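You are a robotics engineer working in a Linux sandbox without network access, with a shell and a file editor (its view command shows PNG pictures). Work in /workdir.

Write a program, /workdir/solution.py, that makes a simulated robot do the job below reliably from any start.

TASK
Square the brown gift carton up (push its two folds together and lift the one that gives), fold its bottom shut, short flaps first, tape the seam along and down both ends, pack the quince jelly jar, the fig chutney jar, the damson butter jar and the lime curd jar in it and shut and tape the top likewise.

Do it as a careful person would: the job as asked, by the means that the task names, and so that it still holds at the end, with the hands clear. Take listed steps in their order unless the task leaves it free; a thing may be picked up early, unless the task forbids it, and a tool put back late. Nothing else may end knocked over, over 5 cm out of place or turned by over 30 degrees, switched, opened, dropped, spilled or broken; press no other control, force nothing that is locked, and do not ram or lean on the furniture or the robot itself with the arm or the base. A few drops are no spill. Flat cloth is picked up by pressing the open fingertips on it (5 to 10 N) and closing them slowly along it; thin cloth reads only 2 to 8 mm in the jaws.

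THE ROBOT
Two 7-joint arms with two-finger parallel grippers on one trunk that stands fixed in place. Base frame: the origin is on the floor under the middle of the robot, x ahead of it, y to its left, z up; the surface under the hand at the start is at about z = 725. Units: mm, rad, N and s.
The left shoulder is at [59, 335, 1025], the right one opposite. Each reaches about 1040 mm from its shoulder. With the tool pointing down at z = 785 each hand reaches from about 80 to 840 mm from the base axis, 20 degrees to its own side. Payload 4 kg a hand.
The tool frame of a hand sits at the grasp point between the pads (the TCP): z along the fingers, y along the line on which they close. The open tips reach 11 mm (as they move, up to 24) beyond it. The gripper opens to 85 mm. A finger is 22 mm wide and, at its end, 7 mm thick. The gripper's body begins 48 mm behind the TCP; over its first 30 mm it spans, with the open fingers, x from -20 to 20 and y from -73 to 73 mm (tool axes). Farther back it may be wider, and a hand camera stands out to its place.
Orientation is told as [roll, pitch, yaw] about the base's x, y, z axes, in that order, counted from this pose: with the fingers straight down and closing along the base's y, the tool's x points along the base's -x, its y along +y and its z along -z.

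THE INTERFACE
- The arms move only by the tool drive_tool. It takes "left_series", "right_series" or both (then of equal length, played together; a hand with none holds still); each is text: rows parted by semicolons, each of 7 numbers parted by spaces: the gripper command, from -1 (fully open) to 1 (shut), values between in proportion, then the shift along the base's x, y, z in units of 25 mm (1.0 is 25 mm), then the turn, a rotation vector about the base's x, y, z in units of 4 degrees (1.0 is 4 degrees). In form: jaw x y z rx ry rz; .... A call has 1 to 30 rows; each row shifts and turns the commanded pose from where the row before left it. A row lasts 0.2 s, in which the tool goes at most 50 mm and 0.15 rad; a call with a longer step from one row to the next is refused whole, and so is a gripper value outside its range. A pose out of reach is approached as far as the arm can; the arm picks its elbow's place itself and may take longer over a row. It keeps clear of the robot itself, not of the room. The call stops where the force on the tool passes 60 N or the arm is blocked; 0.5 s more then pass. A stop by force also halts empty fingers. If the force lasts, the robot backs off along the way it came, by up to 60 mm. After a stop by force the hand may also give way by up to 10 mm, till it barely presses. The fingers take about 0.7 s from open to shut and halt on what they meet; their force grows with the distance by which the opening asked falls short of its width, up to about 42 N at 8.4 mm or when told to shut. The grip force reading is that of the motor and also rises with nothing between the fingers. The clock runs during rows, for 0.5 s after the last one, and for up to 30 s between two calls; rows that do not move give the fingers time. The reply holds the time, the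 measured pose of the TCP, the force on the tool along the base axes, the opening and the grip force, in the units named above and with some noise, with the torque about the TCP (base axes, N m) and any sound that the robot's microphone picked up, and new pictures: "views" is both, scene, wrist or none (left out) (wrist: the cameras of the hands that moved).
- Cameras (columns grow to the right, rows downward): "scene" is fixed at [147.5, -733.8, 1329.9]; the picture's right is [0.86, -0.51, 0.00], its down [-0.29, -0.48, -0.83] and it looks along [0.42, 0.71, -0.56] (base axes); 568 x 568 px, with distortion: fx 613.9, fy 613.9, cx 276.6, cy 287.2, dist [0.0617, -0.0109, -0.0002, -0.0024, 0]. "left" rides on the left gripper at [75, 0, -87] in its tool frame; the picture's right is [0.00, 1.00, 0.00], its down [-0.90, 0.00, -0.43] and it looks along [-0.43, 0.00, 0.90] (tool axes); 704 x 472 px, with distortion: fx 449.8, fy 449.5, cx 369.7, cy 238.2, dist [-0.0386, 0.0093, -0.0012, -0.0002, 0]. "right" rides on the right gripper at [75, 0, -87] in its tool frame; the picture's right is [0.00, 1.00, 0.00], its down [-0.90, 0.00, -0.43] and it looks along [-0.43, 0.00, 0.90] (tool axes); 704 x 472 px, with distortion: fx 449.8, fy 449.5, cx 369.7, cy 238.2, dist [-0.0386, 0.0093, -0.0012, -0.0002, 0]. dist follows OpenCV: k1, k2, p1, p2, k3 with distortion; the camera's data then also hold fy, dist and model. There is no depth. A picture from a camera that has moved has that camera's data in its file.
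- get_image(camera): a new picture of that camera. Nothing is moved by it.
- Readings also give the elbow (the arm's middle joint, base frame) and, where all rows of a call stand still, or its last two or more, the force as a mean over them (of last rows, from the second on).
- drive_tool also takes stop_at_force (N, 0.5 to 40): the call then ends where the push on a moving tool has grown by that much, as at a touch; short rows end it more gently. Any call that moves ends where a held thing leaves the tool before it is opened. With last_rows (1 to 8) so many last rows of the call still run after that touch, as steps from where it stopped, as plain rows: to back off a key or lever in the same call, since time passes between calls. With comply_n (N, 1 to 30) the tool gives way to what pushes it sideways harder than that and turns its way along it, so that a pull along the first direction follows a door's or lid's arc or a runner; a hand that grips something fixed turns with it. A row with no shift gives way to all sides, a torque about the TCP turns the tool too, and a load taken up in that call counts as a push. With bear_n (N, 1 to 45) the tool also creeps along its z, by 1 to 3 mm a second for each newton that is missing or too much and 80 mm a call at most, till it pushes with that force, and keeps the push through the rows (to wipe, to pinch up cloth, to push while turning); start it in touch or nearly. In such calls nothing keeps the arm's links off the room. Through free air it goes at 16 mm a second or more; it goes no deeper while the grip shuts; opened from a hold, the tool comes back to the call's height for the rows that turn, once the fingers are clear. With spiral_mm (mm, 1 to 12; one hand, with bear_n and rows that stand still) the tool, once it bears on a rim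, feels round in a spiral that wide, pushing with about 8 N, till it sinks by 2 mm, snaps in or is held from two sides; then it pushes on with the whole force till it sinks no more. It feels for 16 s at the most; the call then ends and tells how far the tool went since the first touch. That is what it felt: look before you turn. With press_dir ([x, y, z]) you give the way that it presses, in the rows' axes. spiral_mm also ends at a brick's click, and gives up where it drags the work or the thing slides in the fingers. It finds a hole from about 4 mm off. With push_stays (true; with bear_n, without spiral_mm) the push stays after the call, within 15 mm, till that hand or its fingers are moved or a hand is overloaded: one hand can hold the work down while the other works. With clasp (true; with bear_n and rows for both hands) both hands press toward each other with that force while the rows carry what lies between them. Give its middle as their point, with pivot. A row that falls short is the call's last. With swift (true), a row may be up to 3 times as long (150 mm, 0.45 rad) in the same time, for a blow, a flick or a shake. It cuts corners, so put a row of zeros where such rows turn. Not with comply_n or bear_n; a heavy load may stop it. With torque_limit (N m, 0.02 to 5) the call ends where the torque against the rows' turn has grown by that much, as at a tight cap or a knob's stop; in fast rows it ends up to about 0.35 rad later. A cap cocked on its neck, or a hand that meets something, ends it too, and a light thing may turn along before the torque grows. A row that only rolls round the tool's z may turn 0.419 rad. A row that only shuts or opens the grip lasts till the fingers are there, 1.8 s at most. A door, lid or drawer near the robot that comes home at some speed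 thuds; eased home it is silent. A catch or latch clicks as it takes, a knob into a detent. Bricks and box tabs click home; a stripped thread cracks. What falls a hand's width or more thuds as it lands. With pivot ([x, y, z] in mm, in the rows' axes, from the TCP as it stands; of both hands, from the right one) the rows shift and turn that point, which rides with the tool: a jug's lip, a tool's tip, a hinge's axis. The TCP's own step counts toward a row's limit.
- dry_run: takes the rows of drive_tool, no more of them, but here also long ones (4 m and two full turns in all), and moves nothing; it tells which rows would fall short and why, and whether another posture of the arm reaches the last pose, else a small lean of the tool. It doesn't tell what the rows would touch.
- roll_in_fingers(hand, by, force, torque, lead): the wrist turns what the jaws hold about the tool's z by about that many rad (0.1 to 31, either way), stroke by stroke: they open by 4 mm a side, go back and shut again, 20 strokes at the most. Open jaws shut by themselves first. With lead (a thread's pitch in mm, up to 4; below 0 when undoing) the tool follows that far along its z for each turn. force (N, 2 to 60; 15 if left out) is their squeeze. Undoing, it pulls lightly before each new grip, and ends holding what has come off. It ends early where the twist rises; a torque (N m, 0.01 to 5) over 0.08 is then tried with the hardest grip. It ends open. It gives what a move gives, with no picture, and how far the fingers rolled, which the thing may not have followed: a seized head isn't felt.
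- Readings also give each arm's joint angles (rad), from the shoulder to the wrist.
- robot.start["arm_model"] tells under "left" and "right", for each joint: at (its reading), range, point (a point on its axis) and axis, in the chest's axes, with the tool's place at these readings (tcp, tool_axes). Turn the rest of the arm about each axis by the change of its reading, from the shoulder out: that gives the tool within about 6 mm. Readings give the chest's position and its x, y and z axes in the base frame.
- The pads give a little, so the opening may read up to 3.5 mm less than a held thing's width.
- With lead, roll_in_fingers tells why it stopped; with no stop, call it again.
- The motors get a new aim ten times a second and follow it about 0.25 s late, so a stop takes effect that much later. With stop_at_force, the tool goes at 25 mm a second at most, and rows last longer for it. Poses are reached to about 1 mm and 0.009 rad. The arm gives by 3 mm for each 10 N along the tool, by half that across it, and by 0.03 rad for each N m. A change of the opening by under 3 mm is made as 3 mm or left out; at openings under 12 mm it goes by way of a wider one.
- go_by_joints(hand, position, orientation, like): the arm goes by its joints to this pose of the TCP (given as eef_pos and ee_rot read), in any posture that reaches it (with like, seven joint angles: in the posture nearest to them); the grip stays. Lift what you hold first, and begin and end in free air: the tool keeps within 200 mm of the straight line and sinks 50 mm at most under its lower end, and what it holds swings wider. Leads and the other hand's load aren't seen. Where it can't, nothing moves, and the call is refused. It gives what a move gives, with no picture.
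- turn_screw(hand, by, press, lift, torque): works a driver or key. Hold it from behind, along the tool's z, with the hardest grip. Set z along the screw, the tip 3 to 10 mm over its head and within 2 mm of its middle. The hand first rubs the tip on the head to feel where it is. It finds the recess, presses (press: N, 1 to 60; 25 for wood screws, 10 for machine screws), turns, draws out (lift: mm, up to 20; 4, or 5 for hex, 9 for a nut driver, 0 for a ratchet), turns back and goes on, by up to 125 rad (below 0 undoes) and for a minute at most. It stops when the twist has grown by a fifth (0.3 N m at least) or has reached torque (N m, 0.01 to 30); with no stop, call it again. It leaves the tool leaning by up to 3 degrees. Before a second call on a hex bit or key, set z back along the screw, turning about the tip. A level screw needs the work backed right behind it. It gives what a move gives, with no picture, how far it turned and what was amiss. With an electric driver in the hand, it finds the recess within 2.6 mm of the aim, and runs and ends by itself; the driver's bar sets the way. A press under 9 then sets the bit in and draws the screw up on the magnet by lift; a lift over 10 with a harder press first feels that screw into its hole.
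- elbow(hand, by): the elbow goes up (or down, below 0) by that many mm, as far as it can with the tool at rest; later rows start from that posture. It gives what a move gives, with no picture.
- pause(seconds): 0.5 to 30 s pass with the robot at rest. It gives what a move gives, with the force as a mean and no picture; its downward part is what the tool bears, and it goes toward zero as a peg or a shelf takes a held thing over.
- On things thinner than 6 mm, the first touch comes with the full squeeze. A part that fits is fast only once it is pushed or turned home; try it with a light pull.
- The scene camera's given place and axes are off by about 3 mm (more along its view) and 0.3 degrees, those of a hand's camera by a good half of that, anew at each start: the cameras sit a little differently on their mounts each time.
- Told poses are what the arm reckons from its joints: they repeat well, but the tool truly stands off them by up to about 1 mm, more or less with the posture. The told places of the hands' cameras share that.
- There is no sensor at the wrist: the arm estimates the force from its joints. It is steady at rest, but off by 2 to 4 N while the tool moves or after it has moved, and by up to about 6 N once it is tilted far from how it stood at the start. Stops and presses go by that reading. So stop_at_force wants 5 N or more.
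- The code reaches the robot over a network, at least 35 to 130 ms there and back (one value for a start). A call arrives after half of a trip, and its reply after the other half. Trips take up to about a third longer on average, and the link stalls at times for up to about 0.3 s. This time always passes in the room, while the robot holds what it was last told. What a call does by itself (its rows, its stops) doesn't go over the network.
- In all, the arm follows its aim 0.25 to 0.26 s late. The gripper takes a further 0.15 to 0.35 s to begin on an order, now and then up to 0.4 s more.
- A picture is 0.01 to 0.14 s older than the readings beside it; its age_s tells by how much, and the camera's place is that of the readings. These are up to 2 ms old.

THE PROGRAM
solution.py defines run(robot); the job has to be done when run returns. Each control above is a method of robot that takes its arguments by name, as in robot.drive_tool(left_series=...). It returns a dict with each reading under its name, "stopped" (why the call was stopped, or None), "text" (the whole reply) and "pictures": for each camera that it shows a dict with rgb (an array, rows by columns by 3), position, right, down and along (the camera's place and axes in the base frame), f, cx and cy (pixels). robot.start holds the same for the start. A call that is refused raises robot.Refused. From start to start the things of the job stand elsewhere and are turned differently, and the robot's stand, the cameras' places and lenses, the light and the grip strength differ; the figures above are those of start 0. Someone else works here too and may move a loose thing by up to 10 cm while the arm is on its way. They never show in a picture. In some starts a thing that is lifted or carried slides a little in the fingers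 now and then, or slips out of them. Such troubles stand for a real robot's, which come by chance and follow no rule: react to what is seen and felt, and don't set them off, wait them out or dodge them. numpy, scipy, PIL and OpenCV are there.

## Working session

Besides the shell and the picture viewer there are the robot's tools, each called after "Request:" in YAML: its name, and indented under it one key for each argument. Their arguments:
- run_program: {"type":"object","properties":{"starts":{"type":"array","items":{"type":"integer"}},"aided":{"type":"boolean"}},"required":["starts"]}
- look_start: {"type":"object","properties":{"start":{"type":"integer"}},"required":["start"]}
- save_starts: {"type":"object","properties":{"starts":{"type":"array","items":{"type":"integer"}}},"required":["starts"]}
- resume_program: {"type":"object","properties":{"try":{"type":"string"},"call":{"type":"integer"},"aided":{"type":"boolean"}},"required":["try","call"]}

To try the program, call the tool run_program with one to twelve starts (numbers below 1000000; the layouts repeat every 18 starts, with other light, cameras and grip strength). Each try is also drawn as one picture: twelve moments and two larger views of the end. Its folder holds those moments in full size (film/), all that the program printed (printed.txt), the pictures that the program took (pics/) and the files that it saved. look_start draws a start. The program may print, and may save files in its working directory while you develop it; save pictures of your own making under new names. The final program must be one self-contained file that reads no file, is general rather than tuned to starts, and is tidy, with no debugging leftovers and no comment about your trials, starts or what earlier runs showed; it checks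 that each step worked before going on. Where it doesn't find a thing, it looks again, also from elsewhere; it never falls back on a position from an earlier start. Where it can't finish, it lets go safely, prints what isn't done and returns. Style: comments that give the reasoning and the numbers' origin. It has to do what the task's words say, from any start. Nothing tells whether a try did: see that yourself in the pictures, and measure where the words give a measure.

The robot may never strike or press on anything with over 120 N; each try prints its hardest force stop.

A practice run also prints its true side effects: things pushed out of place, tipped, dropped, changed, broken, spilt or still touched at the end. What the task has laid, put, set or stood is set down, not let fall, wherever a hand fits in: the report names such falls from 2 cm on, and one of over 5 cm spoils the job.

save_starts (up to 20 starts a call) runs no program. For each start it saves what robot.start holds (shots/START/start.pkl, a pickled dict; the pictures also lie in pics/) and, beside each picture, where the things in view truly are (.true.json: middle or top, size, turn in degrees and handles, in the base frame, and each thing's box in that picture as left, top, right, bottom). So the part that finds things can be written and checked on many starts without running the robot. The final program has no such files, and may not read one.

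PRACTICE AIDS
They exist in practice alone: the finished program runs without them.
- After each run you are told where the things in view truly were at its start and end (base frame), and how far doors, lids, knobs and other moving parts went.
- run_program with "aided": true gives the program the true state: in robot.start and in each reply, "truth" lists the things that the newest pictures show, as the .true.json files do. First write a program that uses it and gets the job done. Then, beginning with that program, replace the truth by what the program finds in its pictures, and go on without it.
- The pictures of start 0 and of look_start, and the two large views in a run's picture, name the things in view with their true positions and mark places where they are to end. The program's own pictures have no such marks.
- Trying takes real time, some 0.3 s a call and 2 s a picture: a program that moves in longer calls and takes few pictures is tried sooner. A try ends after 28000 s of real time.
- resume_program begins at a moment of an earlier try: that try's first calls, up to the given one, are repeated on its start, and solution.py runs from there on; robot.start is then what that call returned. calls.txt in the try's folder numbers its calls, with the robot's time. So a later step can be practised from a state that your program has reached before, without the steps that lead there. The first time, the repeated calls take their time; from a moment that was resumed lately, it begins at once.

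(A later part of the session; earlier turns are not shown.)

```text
truly, parts that move: brown gift carton back bottom flap turns from 90 (shut) to 0 (open) degrees: 0 at the start, -4 to 90.4 on the way, 90 at the end; brown gift carton back wall turns from 90 (shut) to 0 (open) degrees: 178 at the start, 45 to 178 on the way, 92.7 at the end; brown gift carton back top flap turns from 90 (shut) to 0 (open) degrees: 0 at the start, -64.7 to 90.3 on the way, 90.3 at the end; brown gift carton front bottom flap turns from 90 (shut) to 0 (open) degrees: 0 at the start, -1.5 to 90.6 on the way, 90 at the end; brown gift carton left bottom flap turns from 90 (shut) to 0 (open) degrees: 0 at the start, 0 to 99.1 on the way, 89.7 at the end; brown gift carton left wall turns from 90 (shut) to 0 (open) degrees: 2 at the start, 2 to 135 on the way, 87.3 at the end; brown gift carton front top flap turns from 90 (shut) to 0 (open) degrees: 0 at the start, -66.3 to 90.6 on the way, 90.3 at the end; brown gift carton left top flap turns from 90 (shut) to 0 (open) degrees: 0 at the start, 0 to 99.1 on the way, 90 at the end
The carton is packed, shut and taped.

start 35: the program ran to its end; ended at 1110 s after 461 calls; force stops 0; side effects: none; picture: runs/057_start35/film.png
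truly, at the start (base frame, mm): brown gift carton middle [478.0, -160.0, 727.0], turned -97.0 degrees; quince jelly jar middle [424.0, 155.0, 760.0], turned -123.0 degrees; brown gift carton inside top [436.0, -154.0, 798.0], turned -97.0 degrees; fig chutney jar middle [393.0, 75.0, 760.0], turned -114.0 degrees; damson butter jar middle [508.0, 122.0, 760.0], turned -105.0 degrees; lime curd jar middle [476.0, 42.0, 760.0], turned -96.0 degrees; brown gift carton back wall middle [460.0, -299.0, 736.0], turned to 178.0 degrees (shut 90.0, open 0.0); brown gift carton back top flap middle [543.0, -309.0, 736.0], turned to 0.0 degrees (shut 90.0, open 0.0); brown gift carton left wall middle [481.0, -135.0, 733.0], turned to 2.0 degrees (shut 90.0, open 0.0); brown gift carton back bottom flap middle [377.0, -288.0, 736.0], turned to 0.0 degrees (shut 90.0, open 0.0); brown gift carton front top flap middle [561.0, -171.0, 727.0], turned to 0.0 degrees (shut 90.0, open 0.0); brown gift carton left top flap middle [560.0, -145.0, 733.0], turned to 0.0 degrees (shut 90.0, open 0.0); brown gift carton right bottom flap middle [377.0, -313.0, 729.0], turned to -0.0 degrees (shut 90.0, open 0.0); brown gift carton front bottom flap middle [395.0, -149.0, 727.0], turned to 0.0 degrees (shut 90.0, open 0.0); brown gift carton left bottom flap middle [402.0, -125.0, 733.0], turned to 0.0 degrees (shut 90.0, open 0.0); yellow jar tray middle [450.0, 99.0, 731.0], turned -111.0 degrees
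truly, at the end (base frame, mm): brown gift carton middle [468.0, -273.0, 775.0], turned -180.0 degrees; lime curd jar middle [418.0, -203.0, 763.0], turned -96.0 degrees; brown gift carton front top flap middle [468.0, -238.0, 823.0], turned to 90.3 degrees (shut 90.0, open 0.0); brown gift carton left top flap middle [526.0, -203.0, 819.0], turned to 90.0 degrees (shut 90.0, open 0.0); red tape gun middle [482.0, -565.0, 754.0], turned 9.0 degrees; brown gift carton right top flap middle [404.0, -200.0, 819.0], turned to 90.0 degrees (shut 90.0, open 0.0); yellow jar tray middle [450.0, 99.0, 731.0], turned -111.0 degrees; brown gift carton back top flap middle [461.0, -165.0, 823.0], turned to 90.3 degrees (shut 90.0, open 0.0); brown gift carton left wall middle [562.0, -201.0, 775.0], turned to 87.3 degrees (shut 90.0, open 0.0); brown gift carton right wall middle [368.0, -202.0, 775.0], turned to 87.3 degrees (shut 90.0, open 0.0); brown gift carton back wall middle [461.0, -130.0, 775.0], turned to 92.7 degrees (shut 90.0, open 0.0); teal shorts middle [661.0, 363.0, 761.0], its own corners (two of the hem, then the upper outer ends) [[621.0, 315.0, 730.0], [731.0, 335.0, 730.0], [748.0, 312.0, 754.0], [618.0, 271.0, 734.0]], the middle of its top edge [746.0, 355.0, 774.0], 20% lying open; brown gift carton back bottom flap middle [461.0, -165.0, 727.0], turned to 90.0 degrees (shut 90.0, open 0.0)
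truly, parts that move: brown gift carton back wall turns from 90 (shut) to 0 (open) degrees: 178 at the start, 45 to 178 on the way, 92.7 at the end; brown gift carton back top flap turns from 90 (shut) to 0 (open) degrees: 0 at the start, -65 to 90.3 on the way, 90.3 at the end; brown gift carton left wall turns from 90 (shut) to 0 (open) degrees: 2 at the start, 2 to 135 on the way, 87.3 at the end; brown gift carton back bottom flap turns from 90 (shut) to 0 (open) degrees: 0 at the start, -3.4 to 90.3 on the way, 90 at the end; brown gift carton front top flap turns from 90 (shut) to 0 (open) degrees: 0 at the start, -66.4 to 90.6 on the way, 90.3 at the end; brown gift carton left top flap turns from 90 (shut) to 0 (open) degrees: 0 at the start, 0 to 99.6 on the way, 90 at the end; brown gift carton right bottom flap turns from 90 (shut) to 0 (open) degrees: -0 at the start, -6.1 to 99.2 on the way, 89.7 at the end; brown gift carton front bottom flap turns from 90 (shut) to 0 (open) degrees: 0 at the start, -1.5 to 90.6 on the way, 90 at the end
The carton is packed, shut and taped.

start 73: the program ran to its end; ended at 1098 s after 458 calls; force stops 0; side effects: none; picture: runs/057_start73/film.png
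truly, at the start (base frame, mm): brown gift carton middle [585.0, -184.0, 727.0], turned -84.0 degrees; quince jelly jar middle [600.0, 128.0, 760.0], turned 160.0 degrees; brown gift carton inside top [543.0, -189.0, 798.0], turned -84.0 degrees; fig chutney jar middle [515.0, 140.0, 760.0], turned 169.0 degrees; damson butter jar middle [588.0, 39.0, 760.0], turned 178.0 degrees; lime curd jar middle [502.0, 51.0, 760.0], turned -173.0 degrees; brown gift carton left bottom flap middle [502.0, -168.0, 733.0], turned to 0.0 degrees (shut 90.0, open 0.0); brown gift carton front bottom flap middle [501.0, -193.0, 727.0], turned to 0.0 degrees (shut 90.0, open 0.0); yellow jar tray middle [551.0, 89.0, 731.0], turned 172.0 degrees; brown gift carton back bottom flap middle [516.0, -332.0, 736.0], turned to 0.0 degrees (shut 90.0, open 0.0); brown gift carton left wall middle [582.0, -159.0, 733.0], turned to 2.0 degrees (shut 90.0, open 0.0); brown gift carton back wall middle [600.0, -323.0, 736.0], turned to 178.0 degrees (shut 90.0, open 0.0); brown gift carton right bottom flap middle [523.0, -357.0, 729.0], turned to -0.0 degrees (shut 90.0, open 0.0); brown gift carton right wall middle [602.0, -348.0, 729.0], turned to 2.0 degrees (shut 90.0, open 0.0); brown gift carton left top flap middle [661.0, -151.0, 733.0], turned to 0.0 degrees (shut 90.0, open 0.0); brown gift carton front top flap middle [668.0, -175.0, 727.0], turned to 0.0 degrees (shut 90.0, open 0.0)
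truly, at the end (base frame, mm): brown gift carton middle [466.0, -271.0, 775.0], turned -180.0 degrees; lime curd jar middle [415.0, -198.0, 763.0], turned -173.0 degrees; brown gift carton front top flap middle [466.0, -235.0, 823.0], turned to 90.3 degrees (shut 90.0, open 0.0); red tape gun middle [524.0, -540.0, 754.0], turned 20.0 degrees; brown gift carton left top flap middle [524.0, -201.0, 819.0], turned to 90.0 degrees (shut 90.0, open 0.0); brown gift carton right top flap middle [402.0, -198.0, 819.0], turned to 90.0 degrees (shut 90.0, open 0.0); brown gift carton back top flap middle [459.0, -163.0, 823.0], turned to 90.3 degrees (shut 90.0, open 0.0); yellow jar tray middle [551.0, 89.0, 731.0], turned 172.0 degrees; brown gift carton left wall middle [560.0, -199.0, 775.0], turned to 87.3 degrees (shut 90.0, open 0.0); brown gift carton right wall middle [366.0, -199.0, 775.0], turned to 87.3 degrees (shut 90.0, open 0.0); brown gift carton back wall middle [459.0, -127.0, 775.0], turned to 92.7 degrees (shut 90.0, open 0.0); brown gift carton back bottom flap middle [459.0, -163.0, 727.0], turned to 90.0 degrees (shut 90.0, open 0.0)
truly, parts that move: brown gift carton left bottom flap turns from 90 (shut) to 0 (open) degrees: 0 at the start, 0 to 99.5 on the way, 89.7 at the end; brown gift carton front bottom flap turns from 90 (shut) to 0 (open) degrees: 0 at the start, -1.5 to 90.6 on the way, 90 at the end; brown gift carton back bottom flap turns from 90 (shut) to 0 (open) degrees: 0 at the start, -3.6 to 90.3 on the way, 90 at the end; brown gift carton left wall turns from 90 (shut) to 0 (open) degrees: 2 at the start, 2 to 135 on the way, 87.3 at the end; brown gift carton back wall turns from 90 (shut) to 0 (open) degrees: 178 at the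 start, 45 to 178 on the way, 92.7 at the end; brown gift carton right bottom flap turns from 90 (shut) to 0 (open) degrees: -0 at the start, -4.8 to 98.3 on the way, 89.7 at the end; brown gift carton right wall turns from 90 (shut) to 0 (open) degrees: 2 at the start, 2 to 135 on the way, 87.3 at the end; brown gift carton left top flap turns from 90 (shut) to 0 (open) degrees: 0 at the start, 0 to 98.6 on the way, 90 at the end
The carton is packed, shut and taped.

start 76: the program ran to its end; ended at 1084 s after 461 calls; force stops 0; side effects: none; picture: runs/057_start76/film.png
truly, at the start (base frame, mm): brown gift carton middle [417.0, -181.0, 727.0], turned -114.0 degrees; quince jelly jar middle [345.0, 142.0, 760.0], turned -67.0 degrees; brown gift carton inside top [379.0, -164.0, 798.0], turned -114.0 degrees; fig chutney jar middle [394.0, 71.0, 760.0], turned -58.0 degrees; damson butter jar middle [419.0, 193.0, 760.0], turned -49.0 degrees; lime curd jar middle [468.0, 123.0, 760.0], turned -40.0 degrees; teal shorts middle [610.0, 413.0, 761.0], its own corners (two of the hem, then the upper outer ends) [[571.0, 365.0, 730.0], [681.0, 385.0, 730.0], [698.0, 362.0, 754.0], [568.0, 322.0, 734.0]], the middle of its top edge [696.0, 405.0, 774.0], 20% lying open; shallow washing tub middle [620.0, 415.0, 743.0], turned 0.0 degrees; brown gift carton left top flap middle [501.0, -190.0, 733.0], turned to 0.0 degrees (shut 90.0, open 0.0); brown gift carton front top flap middle [494.0, -215.0, 727.0], turned to 0.0 degrees (shut 90.0, open 0.0); brown gift carton left wall middle [427.0, -158.0, 733.0], turned to 2.0 degrees (shut 90.0, open 0.0); yellow jar tray middle [406.0, 132.0, 731.0], turned -55.0 degrees; brown gift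 carton back top flap middle [438.0, -343.0, 736.0], turned to 0.0 degrees (shut 90.0, open 0.0); brown gift carton back wall middle [361.0, -309.0, 736.0], turned to 178.0 degrees (shut 90.0, open 0.0); brown gift carton left bottom flap middle [354.0, -126.0, 733.0], turned to 0.0 degrees (shut 90.0, open 0.0); brown gift carton front bottom flap middle [341.0, -147.0, 727.0], turned to 0.0 degrees (shut 90.0, open 0.0)
truly, at the end (base frame, mm): brown gift carton middle [471.0, -272.0, 775.0], turned -180.0 degrees; lime curd jar middle [420.0, -200.0, 763.0], turned -40.0 degrees; brown gift carton front top flap middle [470.0, -236.0, 823.0], turned to 90.3 degrees (shut 90.0, open 0.0); red tape gun middle [442.0, -488.0, 754.0], turned 0.0 degrees; brown gift carton left top flap middle [528.0, -201.0, 819.0], turned to 90.0 degrees (shut 90.0, open 0.0); yellow jar tray middle [406.0, 132.0, 731.0], turned -55.0 degrees; brown gift carton right top flap middle [406.0, -199.0, 819.0], turned to 90.0 degrees (shut 90.0, open 0.0); brown gift carton back top flap middle [464.0, -164.0, 823.0], turned to 90.3 degrees (shut 90.0, open 0.0); brown gift carton left wall middle [564.0, -200.0, 775.0], turned to 87.3 degrees (shut 90.0, open 0.0); brown gift carton right wall middle [370.0, -201.0, 775.0], turned to 87.3 degrees (shut 90.0, open 0.0); brown gift carton back wall middle [464.0, -128.0, 775.0], turned to 92.7 degrees (shut 90.0, open 0.0); teal shorts middle [610.0, 413.0, 761.0], its own corners (two of the hem, then the upper outer ends) [[571.0, 365.0, 730.0], [681.0, 385.0, 730.0], [698.0, 362.0, 754.0], [568.0, 322.0, 734.0]], the middle of its top edge [696.0, 405.0, 774.0], 20% lying open
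truly, parts that move: brown gift carton left top flap turns from 90 (shut) to 0 (open) degrees: 0 at the start, 0 to 99.5 on the way, 90 at the end; brown gift carton front top flap turns from 90 (shut) to 0 (open) degrees: 0 at the start, -66 to 90.6 on the way, 90.3 at the end; brown gift carton left wall turns from 90 (shut) to 0 (open) degrees: 2 at the start, 2 to 135 on the way, 87.3 at the end; brown gift carton back top flap turns from 90 (shut) to 0 (open) degrees: 0 at the start, -65.4 to 90.3 on the way, 90.3 at the end; brown gift carton back wall turns from 90 (shut) to 0 (open) degrees: 178 at the start, 45 to 178 on the way, 92.7 at the end; brown gift carton left bottom flap turns from 90 (shut) to 0 (open) degrees: 0 at the start, 0 to 100.3 on the way, 89.7 at the end; brown gift carton front bottom flap turns from 90 (shut) to 0 (open) degrees: 0 at the start, -1.5 to 90.6 on the way, 90 at the end; brown gift carton back bottom flap turns from 90 (shut) to 0 (open) degrees: 0 at the start, -3.3 to 90.3 on the way, 90 at the end
The carton is packed, shut and taped.

start 77: the program ran to its end; ended at 1109 s after 459 calls; force stops 0; side effects: none; picture: runs/057_start77/film.png
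truly, at the start (base frame, mm): brown gift carton middle [469.0, -143.0, 727.0], turned -96.0 degrees; quince jelly jar middle [431.0, 116.0, 760.0], turned 10.0 degrees; brown gift carton inside top [427.0, -138.0, 798.0], turned -96.0 degrees; fig chutney jar middle [510.0, 148.0, 760.0], turned 19.0 degrees; damson butter jar middle [397.0, 199.0, 760.0], turned 28.0 degrees; lime curd jar middle [476.0, 232.0, 760.0], turned 37.0 degrees; brown gift carton back wall middle [455.0, -282.0, 736.0], turned to 178.0 degrees (shut 90.0, open 0.0); brown gift carton back top flap middle [538.0, -291.0, 736.0], turned to 0.0 degrees (shut 90.0, open 0.0); brown gift carton left top flap middle [551.0, -126.0, 733.0], turned to 0.0 degrees (shut 90.0, open 0.0); brown gift carton left wall middle [472.0, -118.0, 733.0], turned to 2.0 degrees (shut 90.0, open 0.0); brown gift carton front top flap middle [553.0, -151.0, 727.0], turned to 0.0 degrees (shut 90.0, open 0.0); brown gift carton right wall middle [452.0, -307.0, 729.0], turned to 2.0 degrees (shut 90.0, open 0.0); yellow jar tray middle [454.0, 174.0, 731.0], turned 22.0 degrees; brown gift carton left bottom flap middle [392.0, -109.0, 733.0], turned to 0.0 degrees (shut 90.0, open 0.0); brown gift carton back bottom flap middle [371.0, -273.0, 736.0], turned to 0.0 degrees (shut 90.0, open 0.0); brown gift carton front bottom flap middle [386.0, -134.0, 727.0], turned to 0.0 degrees (shut 90.0, open 0.0)
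truly, at the end (base frame, mm): brown gift carton middle [468.0, -272.0, 775.0], turned 180.0 degrees; lime curd jar middle [420.0, -200.0, 763.0], turned 37.0 degrees; brown gift carton front top flap middle [468.0, -236.0, 823.0], turned to 90.3 degrees (shut 90.0, open 0.0); red tape gun middle [468.0, -469.0, 754.0], turned 3.0 degrees; brown gift carton left top flap middle [526.0, -202.0, 819.0], turned to 90.0 degrees (shut 90.0, open 0.0); yellow jar tray middle [454.0, 174.0, 731.0], turned 22.0 degrees; brown gift carton right top flap middle [404.0, -199.0, 819.0], turned to 90.0 degrees (shut 90.0, open 0.0); brown gift carton back top flap middle [462.0, -164.0, 823.0], turned to 90.3 degrees (shut 90.0, open 0.0); brown gift carton left wall middle [562.0, -200.0, 775.0], turned to 87.3 degrees (shut 90.0, open 0.0); brown gift carton right wall middle [368.0, -200.0, 775.0], turned to 87.3 degrees (shut 90.0, open 0.0); brown gift carton back wall middle [462.0, -128.0, 775.0], turned to 92.7 degrees (shut 90.0, open 0.0)
truly, parts that move: brown gift carton back wall turns from 90 (shut) to 0 (open) degrees: 178 at the start, 45 to 178 on the way, 92.7 at the end; brown gift carton back top flap turns from 90 (shut) to 0 (open) degrees: 0 at the start, -64.9 to 90.3 on the way, 90.3 at the end; brown gift carton left top flap turns from 90 (shut) to 0 (open) degrees: 0 at the start, 0 to 99.8 on the way, 90 at the end; brown gift carton left wall turns from 90 (shut) to 0 (open) degrees: 2 at the start, 2 to 135 on the way, 87.3 at the end; brown gift carton front top flap turns from 90 (shut) to 0 (open) degrees: 0 at the start, -66.4 to 90.6 on the way, 90.3 at the end; brown gift carton right wall turns from 90 (shut) to 0 (open) degrees: 2 at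 the start, 2 to 135 on the way, 87.3 at the end; brown gift carton left bottom flap turns from 90 (shut) to 0 (open) degrees: 0 at the start, 0 to 100.9 on the way, 89.7 at the end; brown gift carton back bottom flap turns from 90 (shut) to 0 (open) degrees: 0 at the start, -3.3 to 90.3 on the way, 90 at the end
The carton is packed, shut and taped.

start 78: the program ran to its end; ended at 957 s after 413 calls; force stops 0; side effects: none; picture: runs/057_start78/film.png
truly, at the start (base frame, mm): brown gift carton middle [517.0, -225.0, 727.0], turned -102.0 degrees; quince jelly jar middle [370.0, 78.0, 760.0], turned -7.0 degrees; brown gift carton inside top [476.0, -216.0, 798.0], turned -102.0 degrees; fig chutney jar middle [455.0, 86.0, 760.0], turned 2.0 degrees; damson butter jar middle [362.0, 168.0, 760.0], turned 11.0 degrees; lime curd jar middle [448.0, 175.0, 760.0], turned 20.0 degrees; brown gift carton left wall middle [522.0, -201.0, 733.0], turned to 2.0 degrees (shut 90.0, open 0.0); brown gift carton left bottom flap middle [444.0, -184.0, 733.0], turned to 0.0 degrees (shut 90.0, open 0.0); yellow jar tray middle [409.0, 127.0, 731.0], turned 5.0 degrees; brown gift carton left top flap middle [600.0, -218.0, 733.0], turned to 0.0 degrees (shut 90.0, open 0.0); brown gift carton front bottom flap middle [435.0, -207.0, 727.0], turned to 0.0 degrees (shut 90.0, open 0.0); brown gift carton front top flap middle [599.0, -243.0, 727.0], turned to 0.0 degrees (shut 90.0, open 0.0); teal shorts middle [661.0, 363.0, 761.0], its own corners (two of the hem, then the upper outer ends) [[621.0, 315.0, 730.0], [731.0, 335.0, 730.0], [748.0, 312.0, 754.0], [618.0, 271.0, 734.0]], the middle of its top edge [746.0, 355.0, 774.0],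 20% lying open; brown gift carton back wall middle [487.0, -362.0, 736.0], turned to 178.0 degrees (shut 90.0, open 0.0); brown gift carton back bottom flap middle [405.0, -344.0, 736.0], turned to 0.0 degrees (shut 90.0, open 0.0); brown gift carton back top flap middle [569.0, -380.0, 736.0], turned to 0.0 degrees (shut 90.0, open 0.0)
truly, at the end (base frame, mm): brown gift carton middle [470.0, -272.0, 775.0], turned 180.0 degrees; lime curd jar middle [421.0, -201.0, 763.0], turned 20.0 degrees; brown gift carton back top flap middle [463.0, -156.0, 845.0], turned to 52.8 degrees (shut 90.0, open 0.0); brown gift carton front top flap middle [470.0, -243.0, 845.0], turned to 52.7 degrees (shut 90.0, open 0.0); brown gift carton right top flap middle [405.0, -198.0, 820.0], turned to 88.7 degrees (shut 90.0, open 0.0); brown gift carton left top flap middle [528.0, -201.0, 820.0], turned to 88.7 degrees (shut 90.0, open 0.0); red tape gun middle [481.0, -541.0, 754.0], turned -17.0 degrees; brown gift carton right wall middle [370.0, -200.0, 775.0], turned to 87.2 degrees (shut 90.0, open 0.0); brown gift carton front bottom flap middle [470.0, -236.0, 727.0], turned to 90.0 degrees (shut 90.0, open 0.0); yellow jar tray middle [409.0, 127.0, 731.0], turned 5.0 degrees
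truly, parts that move: brown gift carton left wall turns from 90 (shut) to 0 (open) degrees: 2 at the start, 2 to 135 on the way, 87.2 at the end; brown gift carton left bottom flap turns from 90 (shut) to 0 (open) degrees: 0 at the start, 0 to 97.6 on the way, 89.7 at the end; brown gift carton left top flap turns from 90 (shut) to 0 (open) degrees: 0 at the start, 0 to 99 on the way, 88.7 at the end; brown gift carton front bottom flap turns from 90 (shut) to 0 (open) degrees: 0 at the start, -1.5 to 90.5 on the way, 90 at the end; brown gift carton front top flap turns from 90 (shut) to 0 (open) degrees: 0 at the start, -66.8 to 90.6 on the way, 52.7 at the end; brown gift carton back wall turns from 90 (shut) to 0 (open) degrees: 178 at the start, 45 to 178 on the way, 92.8 at the end; brown gift carton back bottom flap turns from 90 (shut) to 0 (open) degrees: 0 at the start, -7.6 to 90.3 on the way, 90 at the end; brown gift carton back top flap turns from 90 (shut) to 0 (open) degrees: 0 at the start, -64.4 to 90.3 on the way, 52.8 at the end
shut and tape the top: what was carried left the hand
shut and tape the top: the right hand did not get to its aim
shut and tape the top: the right hand did not get to its aim
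shut and tape the top: the right hand did not get to its aim
shut and tape the top: the right hand did not get to its aim
shut and tape the top: the right hand did not get to its aim
Not done: shut and tape the top

start 66: the program ran to its end; ended at 1100 s after 472 calls; force stops 0; side effects: none; picture: runs/057_start66/film.png
truly, at the start (base frame, mm): brown gift carton middle [588.0, -136.0, 727.0], turned -113.0 degrees; quince jelly jar middle [519.0, 85.0, 760.0], turned 36.0 degrees; brown gift carton inside top [549.0, -120.0, 798.0], turned -113.0 degrees; fig chutney jar middle [577.0, 149.0, 760.0], turned 45.0 degrees; damson butter jar middle [452.0, 145.0, 760.0], turned 54.0 degrees; lime curd jar middle [509.0, 209.0, 760.0], turned 63.0 degrees; yellow jar tray middle [514.0, 147.0, 731.0], turned 48.0 degrees; brown gift carton back bottom flap middle [456.0, -232.0, 736.0], turned to 0.0 degrees (shut 90.0, open 0.0); brown gift carton back wall middle [533.0, -265.0, 736.0], turned to 178.0 degrees (shut 90.0, open 0.0); brown gift carton right bottom flap middle [449.0, -256.0, 729.0], turned to -0.0 degrees (shut 90.0, open 0.0); brown gift carton back top flap middle [610.0, -298.0, 736.0], turned to 0.0 degrees (shut 90.0, open 0.0); brown gift carton front bottom flap middle [511.0, -103.0, 727.0], turned to 0.0 degrees (shut 90.0, open 0.0); brown gift carton left bottom flap middle [524.0, -82.0, 733.0], turned to 0.0 degrees (shut 90.0, open 0.0); brown gift carton left wall middle [598.0, -113.0, 733.0], turned to 2.0 degrees (shut 90.0, open 0.0); brown gift carton front top flap middle [665.0, -169.0, 727.0], turned to 0.0 degrees (shut 90.0, open 0.0); brown gift carton left top flap middle [671.0, -145.0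, 733.0], turned to 0.0 degrees (shut 90.0, open 0.0)
truly, at the end (base frame, mm): brown gift carton middle [464.0, -272.0, 775.0], turned 180.0 degrees; lime curd jar middle [414.0, -201.0, 763.0], turned 63.0 degrees; brown gift carton front top flap middle [464.0, -236.0, 823.0], turned to 90.2 degrees (shut 90.0, open 0.0); red tape gun middle [522.0, -448.0, 754.0], turned -27.0 degrees; brown gift carton left top flap middle [522.0, -202.0, 819.0], turned to 90.0 degrees (shut 90.0, open 0.0); brown gift carton right top flap middle [400.0, -199.0, 819.0], turned to 90.0 degrees (shut 90.0, open 0.0); yellow jar tray middle [514.0, 147.0, 731.0], turned 48.0 degrees; brown gift carton back top flap middle [458.0, -164.0, 823.0], turned to 90.3 degrees (shut 90.0, open 0.0); brown gift carton left wall middle [558.0, -200.0, 775.0], turned to 87.3 degrees (shut 90.0, open 0.0); brown gift carton right wall middle [364.0, -200.0, 775.0], turned to 87.3 degrees (shut 90.0, open 0.0); brown gift carton back wall middle [458.0, -128.0, 775.0], turned to 92.7 degrees (shut 90.0, open 0.0)
truly, parts that move: brown gift carton back bottom flap turns from 90 (shut) to 0 (open) degrees: 0 at the start, -3.7 to 90.3 on the way, 90 at the end; brown gift carton back wall turns from 90 (shut) to 0 (open) degrees: 178 at the start, 45 to 178 on the way, 92.7 at the end; brown gift carton right bottom flap turns from 90 (shut) to 0 (open) degrees: -0 at the start, -7.3 to 99.4 on the way, 89.7 at the end; brown gift carton back top flap turns from 90 (shut) to 0 (open) degrees: 0 at the start, -64.7 to 90.3 on the way, 90.3 at the end; brown gift carton front bottom flap turns from 90 (shut) to 0 (open) degrees: 0 at the start, -1.4 to 90.6 on the way, 90 at the end;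 brown gift carton left bottom flap turns from 90 (shut) to 0 (open) degrees: 0 at the start, 0 to 99.8 on the way, 89.7 at the end; brown gift carton left wall turns from 90 (shut) to 0 (open) degrees: 2 at the start, 2 to 135 on the way, 87.3 at the end; brown gift carton front top flap turns from 90 (shut) to 0 (open) degrees: 0 at the start, -65.9 to 90.5 on the way, 90.2 at the end
pack the quince jelly jar: the quince jelly jar does not stand in the carton
The carton is packed, shut and taped.

start 69: the program ran to its end; ended at 1355 s after 600 calls; force stops 0; side effects: none; picture: runs/057_start69/film.png
truly, at the start (base frame, mm): brown gift carton middle [444.0, -229.0, 727.0], turned -91.0 degrees; quince jelly jar middle [600.0, -14.0, 760.0], turned 96.0 degrees; brown gift carton inside top [402.0, -228.0, 798.0], turned -91.0 degrees; fig chutney jar middle [574.0, 68.0, 760.0], turned 105.0 degrees; damson butter jar middle [514.0, -42.0, 760.0], turned 114.0 degrees; lime curd jar middle [488.0, 40.0, 760.0], turned 123.0 degrees; yellow jar tray middle [544.0, 13.0, 731.0], turned 108.0 degrees; brown gift carton back top flap middle [524.0, -371.0, 736.0], turned to 0.0 degrees (shut 90.0, open 0.0); teal shorts middle [611.0, 363.0, 761.0], its own corners (two of the hem, then the upper outer ends) [[571.0, 315.0, 730.0], [681.0, 335.0, 730.0], [698.0, 312.0, 754.0], [568.0, 271.0, 734.0]], the middle of its top edge [696.0, 355.0, 774.0], 20% lying open; brown gift carton back wall middle [441.0, -369.0, 736.0], turned to 178.0 degrees (shut 90.0, open 0.0); brown gift carton left top flap middle [524.0, -206.0, 733.0], turned to 0.0 degrees (shut 90.0, open 0.0); brown gift carton front top flap middle [528.0, -231.0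, 727.0], turned to 0.0 degrees (shut 90.0, open 0.0); brown gift carton left wall middle [444.0, -204.0, 733.0], turned to 2.0 degrees (shut 90.0, open 0.0); brown gift carton right top flap middle [520.0, -396.0, 729.0], turned to -0.0 degrees (shut 90.0, open 0.0); brown gift carton right wall middle [440.0, -394.0, 729.0], turned to 2.0 degrees (shut 90.0, open 0.0); shallow washing tub middle [620.0, 365.0, 743.0], turned 0.0 degrees
truly, at the end (base frame, mm): brown gift carton middle [470.0, -291.0, 775.0], turned 180.0 degrees; quince jelly jar middle [469.0, -260.0, 759.0], turned 99.0 degrees; brown gift carton inside top [470.0, -220.0, 733.0], turned 180.0 degrees; fig chutney jar middle [466.0, -188.0, 759.0], turned 102.0 degrees; lime curd jar middle [422.0, -226.0, 763.0], turned 124.0 degrees; brown gift carton front top flap middle [470.0, -264.0, 846.0], turned to 50.4 degrees (shut 90.0, open 0.0); brown gift carton right top flap middle [405.0, -218.0, 823.0], turned to 84.6 degrees (shut 90.0, open 0.0); brown gift carton left top flap middle [528.0, -222.0, 820.0], turned to 88.6 degrees (shut 90.0, open 0.0); brown gift carton back top flap middle [464.0, -119.0, 845.0], turned to -52.8 degrees (shut 90.0, open 0.0); brown gift carton right wall middle [370.0, -219.0, 775.0], turned to 87.2 degrees (shut 90.0, open 0.0); brown gift carton left wall middle [564.0, -220.0, 775.0], turned to 87.2 degrees (shut 90.0, open 0.0); brown gift carton back wall middle [464.0, -148.0, 775.0], turned to 92.8 degrees (shut 90.0, open 0.0); brown gift carton right bottom flap middle [406.0, -218.0, 730.0], turned to 89.7 degrees (shut 90.0, open 0.0); brown gift carton back bottom flap middle [464.0, -184.0, 727.0], turned to 90.0 degrees (shut 90.0, open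 0.0); brown gift carton front bottom flap middle [470.0, -256.0, 727.0], turned to 90.0 degrees (shut 90.0, open 0.0); parcel leaflet middle [792.0, -258.0, 858.0], turned -88.0 degrees
truly, parts that move: brown gift carton back top flap turns from 90 (shut) to 0 (open) degrees: 0 at the start, -103.4 to 1.5 on the way, -52.8 at the end; brown gift carton back wall turns from 90 (shut) to 0 (open) degrees: 178 at the start, 45 to 178 on the way, 92.8 at the end; brown gift carton left top flap turns from 90 (shut) to 0 (open) degrees: 0 at the start, 0 to 100.6 on the way, 88.6 at the end; brown gift carton front top flap turns from 90 (shut) to 0 (open) degrees: 0 at the start, -65.9 to 90.5 on the way, 50.4 at the end; brown gift carton left wall turns from 90 (shut) to 0 (open) degrees: 2 at the start, 2 to 135 on the way, 87.2 at the end; brown gift carton right top flap turns from 90 (shut) to 0 (open) degrees: -0 at the start, -0 to 97.6 on the way, 84.6 at the end; brown gift carton right wall turns from 90 (shut) to 0 (open) degrees: 2 at the start, 2 to 135 on the way, 87.2 at the end; brown gift carton back bottom flap turns from 90 (shut) to 0 (open) degrees: 0 at the start, -4 to 90.3 on the way, 90 at the end
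pack the quince jelly jar: what was carried left the hand
shut and tape the top: the carton's shut top is not to be seen
shut and tape the top: the carton's shut top is not to be seen
shut and tape the top: the carton's shut top is not to be seen
shut and tape the top: the carton's shut top is not to be seen
shut and tape the top: the carton's shut top is not to be seen
shut and tape the top: the carton's shut top is not to be seen
Not done: shut and tape the top
```

```bash
cd /workdir; grep -n "==" runs/057_start69/log.txt | head -40; awk '/== \(.pack., .quince/{f=1} f' runs/057_start69/log.txt | cut -c1-200 | head -60
```

```text
1:== ('survey', None) 0
28:== ('square_up', None) 13
83:== ('stand_up', None) 63
115:== ('shut', 'bottom') 92
250:== ('turn_over', None) 214
275:== ('spread_flaps', None) 236
294:== ('pack', 'quince jelly') 252
310:== ('let_go', None) 264
315:== ('pack', 'quince jelly') 268
343:== ('pack', 'fig chutney') 290
371:== ('pack', 'damson butter') 312
399:== ('pack', 'lime curd') 334
427:== ('shut', 'top') 356
475:== ('let_go', None) 399
482:== ('shut', 'top') 405
515:== ('let_go', None) 432
522:== ('shut', 'top') 438
556:== ('let_go', None) 466
563:== ('shut', 'top') 472
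613:== ('let_go', None) 514
620:== ('shut', 'top') 520
654:== ('let_go', None) 548
661:== ('shut', 'top') 554
709:== ('let_go', None) 594
== ('pack', 'quince jelly') 252
[253] 630 rest:825 L(450,150,1080) F0,-0,1 w50.5 R*(481,-430,1080) F0,1,1 w85.2 Ty-0.16
[254] 632 rest:825 L(450,150,1080) F0,-0,1 w50.5 R*(480,-430,1080) F-0,0,-0 w85.2 Ty-0.17
[255] 633 rest:826 L*(450,150,1080) F0,-0,1 w50.5 R(480,-430,1080) F-0,-0,-0 w85.2 Ty-0.21
[256] 634 rest:826 L*(450,150,1080) F0,-0,1 w50.5 R(480,-431,1080) F-0,-0,-0 w85.2 Ty-0.2
[257] 636 look_at_box:1052 L(450,150,1080) F0,0,1 w50.5 R*(465,-249,1093) F-1,1,1 w85.2 Ty-0.25
#28 find_box top [465.3, -218.2, 823.0] 0.4  ([0.35, 0.2, 0.9, 0.9], [-2, 0, -37, 0, -38]) ERR [0.3, 0.3, 0.0] 0.1
#28 find_jar quince jelly None 0.2 0.27 0.46 0.45 true [600.0, -14.0, 791.0] 0.0 
[258] 639 pack:1333 L(450,150,1080) F-1,0,1 w50.5 R*(480,-430,1080) F-0,1,1 w85.2 Ty-0.17
[259] 640 pack:1333 L(450,150,1080) F-1,0,1 w50.5 R*(480,-430,1080) F0,1,-1 w85.2 Ty-0.06
[260] 643 pack:1335 L*(602,-15,887) F2,0,0 w85.2 R(480,-430,1080) F0,1,1 w85.2 Ty-0.03
#29 find_jar quince jelly [601.8, -14.5, 791.0] -0.4  0.66 ERR [1.8, -0.5, 0.0] -0.4
[261] 644 pack:1339 L*(601,-15,829) F-0,-0,0 w72.5 R(480,-430,1080) F1,0,0 w85.2 Ty-0.01
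[262] 647 pack:1340 L*(601,-15,777) F1,-0,1 w72.5 R(480,-430,1080) F1,0,0 w85.2 Ty0.0
[263] 649 pack:1340 L*(601,-15,778) F0,-1,0 w49.6 R(480,-430,1080) F1,0,0 w85.2 Ty0.01
[264] 650 pack:1359 L*(602,-15,907) F0,-0,-0 w45.0 R(480,-430,1080) F1,1,-0 w85.2 Ty0.03 stopped in row 4 (left hand): the held thing left the tool; the commanded pose is now the measured one
== ('let_go', None) 264
[265] 652 let_go:836 L*(602,-15,907) F0,-1,-0 w59.5 R(480,-430,1080) F1,1,-0 w85.2 Ty0.02
[266] 653 let_go:838 L*(601,-7,956) F1,-1,0 w59.5 R(480,-430,1080) F1,0,-1 w85.2 Ty-0.01
[267] 654 let_go:839 L*(602,-8,1040) F1,1,-0 w59.5 R(480,-430,1080) F0,1,-1 w85.2 Ty-0.01
[268] 656 let_go:836 L(602,-8,1040) F1,1,0 w59.5 R*(480,-430,1080) F0,1,-1 w85.2 Ty-0.01
== ('pack', 'quince jelly') 268
[269] 657 rest:825 L(602,-8,1040) F1,1,0 w59.5 R*(480,-430,1080) F0,1,-1 w85.2 Ty-0.02
[270] 658 rest:825 L(602,-8,1040) F1,1,0 w59.5 R*(480,-430,1080) F0,1,-1 w85.2 Ty-0.03
[271] 660 rest:826 L*(450,150,1080) F2,-2,-0 w59.5 R(480,-430,1080) F0,1,-1 w85.2 Ty0.03
[272] 661 rest:826 L*(450,150,1080) F0,-0,1 w59.5 R(480,-430,1080) F0,1,-2 w85.2 Ty0.07
[273] 663 look_at_box:1052 L(450,150,1080) F-0,-0,1 w59.5 R*(464,-250,1093) F0,2,-1 w85.2 Ty-0.07
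#30 find_box top [465.2, -217.5, 823.0] 0.3  ([0.4, 0.19, 0.9, 0.89], [-3, 0, -37, 0, -38]) ERR [0.2, 1.0, 0.0] 0.1
#30 find_jar quince jelly None 0.22 0.23 0.48 0.37 true [605.0, -16.0, 791.0] 0.0 
[274] 667 pack:1333 L(450,150,1080) F-0,-0,0 w59.5 R*(480,-430,1080) F-1,2,-1 w85.2 Ty-0.21
[275] 669 pack:1333 L(450,150,1080) F0,0,0 w59.5 R*(480,-430,1080) F-1,1,0 w85.2 Ty-0.29
[276] 672 pack:1335 L*(601,-14,888) F-0,1,1 w85.2 R(480,-430,1079) F0,1,0 w85.2 Ty-0.09
#31 find_jar quince jelly [606.4, -16.4, 791.0] -0.0  1.0 ERR [1.4, -0.4, 0.0] -0.0
[277] 673 pack:1339 L*(606,-16,828) F-1,1,-0 w72.5 R(480,-430,1079) F-0,1,0 w85.2 Ty-0.29
[278] 676 pack:1340 L*(606,-16,778) F0,-0,0 w72.5 R(480,-430,1079) F-0,1,0 w85.2 Ty-0.27
[279] 678 pack:1340 L*(606,-16,778) F0,-0,0 w49.3 R(480,-430,1079) F-0,1,0 w85.2 Ty-0.28
[280] 682 pack:1359 L*(465,-236,900) F0,-1,-2 w49.3 R(480,-430,1080) F0,1,0 w85.2 Ty-0.11
[281] 683 set_down:1345 L*(465,-255,807) F0,0,0 w49.3 R(480,-430,1079) F0,0,0 w85.2 Ty-0.13
[282] 686 set_down:1346 L*(465,-254,778) F0,-0,2 w49.3 R(480,-430,1079) F-0,0,1 w85.2 Ty-0.14 stopped in row 1 (left hand): the force on the tool changed by as much as was asked; the commanded pose no
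[283] 687 set_down:1348 L*(465,-254,778) F1,-0,3 w62.0 R(480,-430,1079) F0,0,1 w85.2 Ty-0.16
[284] 688 set_down:1349 L*(465,-254,842) F2,-1,-1 w62.0 R(480,-430,1079) F0,0,1 w85.2 Ty-0.14
[285] 690 pack:1362 L*(464,-217,989) F1,-1,-0 w62.0 R(480,-430,1079) F-1,1,-0 w85.2 Ty-0.16
[286] 691 rest:825 L(465,-218,989) F0,-1,0 w62.0 R*(480,-430,1079) F-1,1,-0 w85.2 Ty-0.16
[287] 692 rest:825 L(465,-218,989) F0,-1,0 w62.0 R*(480,-430,1080) F-1,-0,-0 w85.2 Ty-0.22
[288] 695 rest:826 L*(450,151,1080) F-1,-2,-1 w62.0 R(480,-430,1080) F0,0,0 w85.2 Ty-0.09
[289] 696 rest:826 L*(450,150,1080) F-1,0,-1 w62.0 R(480,-430,1080) F0,1,0 w85.2 Ty-0.01
[290] 698 look_at_box:1052 L(450,150,1080) F-1,0,-0 w62.0 R*(465,-248,1092) F0,0,-0 w85.2 Ty-0.32
#32 find_box top [464.5, -218.3, 823.0] 0.3  ([0.41, 0.2, 0.9, 0.89], [-2, 1, -37, 0, -38]) ERR [0.2, 0.5, 0.0] 0.0
#32 find_jar quince jelly [465.7, -253.8, 791.0] 0.2  1.0 ERR [0.7, 0.2, 0.0] 0.2
== ('pack', 'fig chutney') 290
[291] 701 rest:825 L(450,150,1080) F-0,0,0 w62.0 R*(480,-430,1079) F0,1,-0 w85.2 Ty-0.05
[292] 703 rest:825 L(450,150,1080) F-0,0,1 w62.0 R*(480,-430,1080) F-1,1,-1 w85.2 Ty-0.24
[293] 704 rest:826 L*(450,150,1080) F-0,0,1 w62.0 R(480,-430,1080) F-1,0,-1 w85.2 Ty-0.24
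[294] 714 rest:826 L*(450,150,1080) F1,-1,1 w62.0 R(480,-430,1080) F-1,0,-1 w85.2 Ty-0.26
[295] 716 look_at_box:1052 L(450,150,1080) F1,-1,1 w62.0 R*(465,-250,1093) F0,0,1 w85.2 Ty-0.34
#33 find_box top [464.5, -218.1, 823.0] 0.4  ([0.4, 0.26, 0.9, 0.91], [-2, 1, -37, 0, -38]) ERR [0.2, 0.7, 0.0] 0.1
#33 find_jar fig chutney None 0.0 0.0 0.0 0.0 true [574.0, 68.0, 791.0] 0.0 
[296] 719 pack:1333 L(450,150,1080) F1,-1,1 w62.0 R*(481,-430,1080) F0,1,-0 w85.2 Ty-0.16
[297] 722 pack:1333 L(450,150,1080) F0,-1,2 w62.0 R*(480,-430,1080) F-1,1,-0 w85.2 Ty-0.15
[298] 724 pack:1335 L*(574,68,888) F-0,-1,3 w84.9 R(480,-430,1080) F0,1,0 w85.2 Ty-0.09
```

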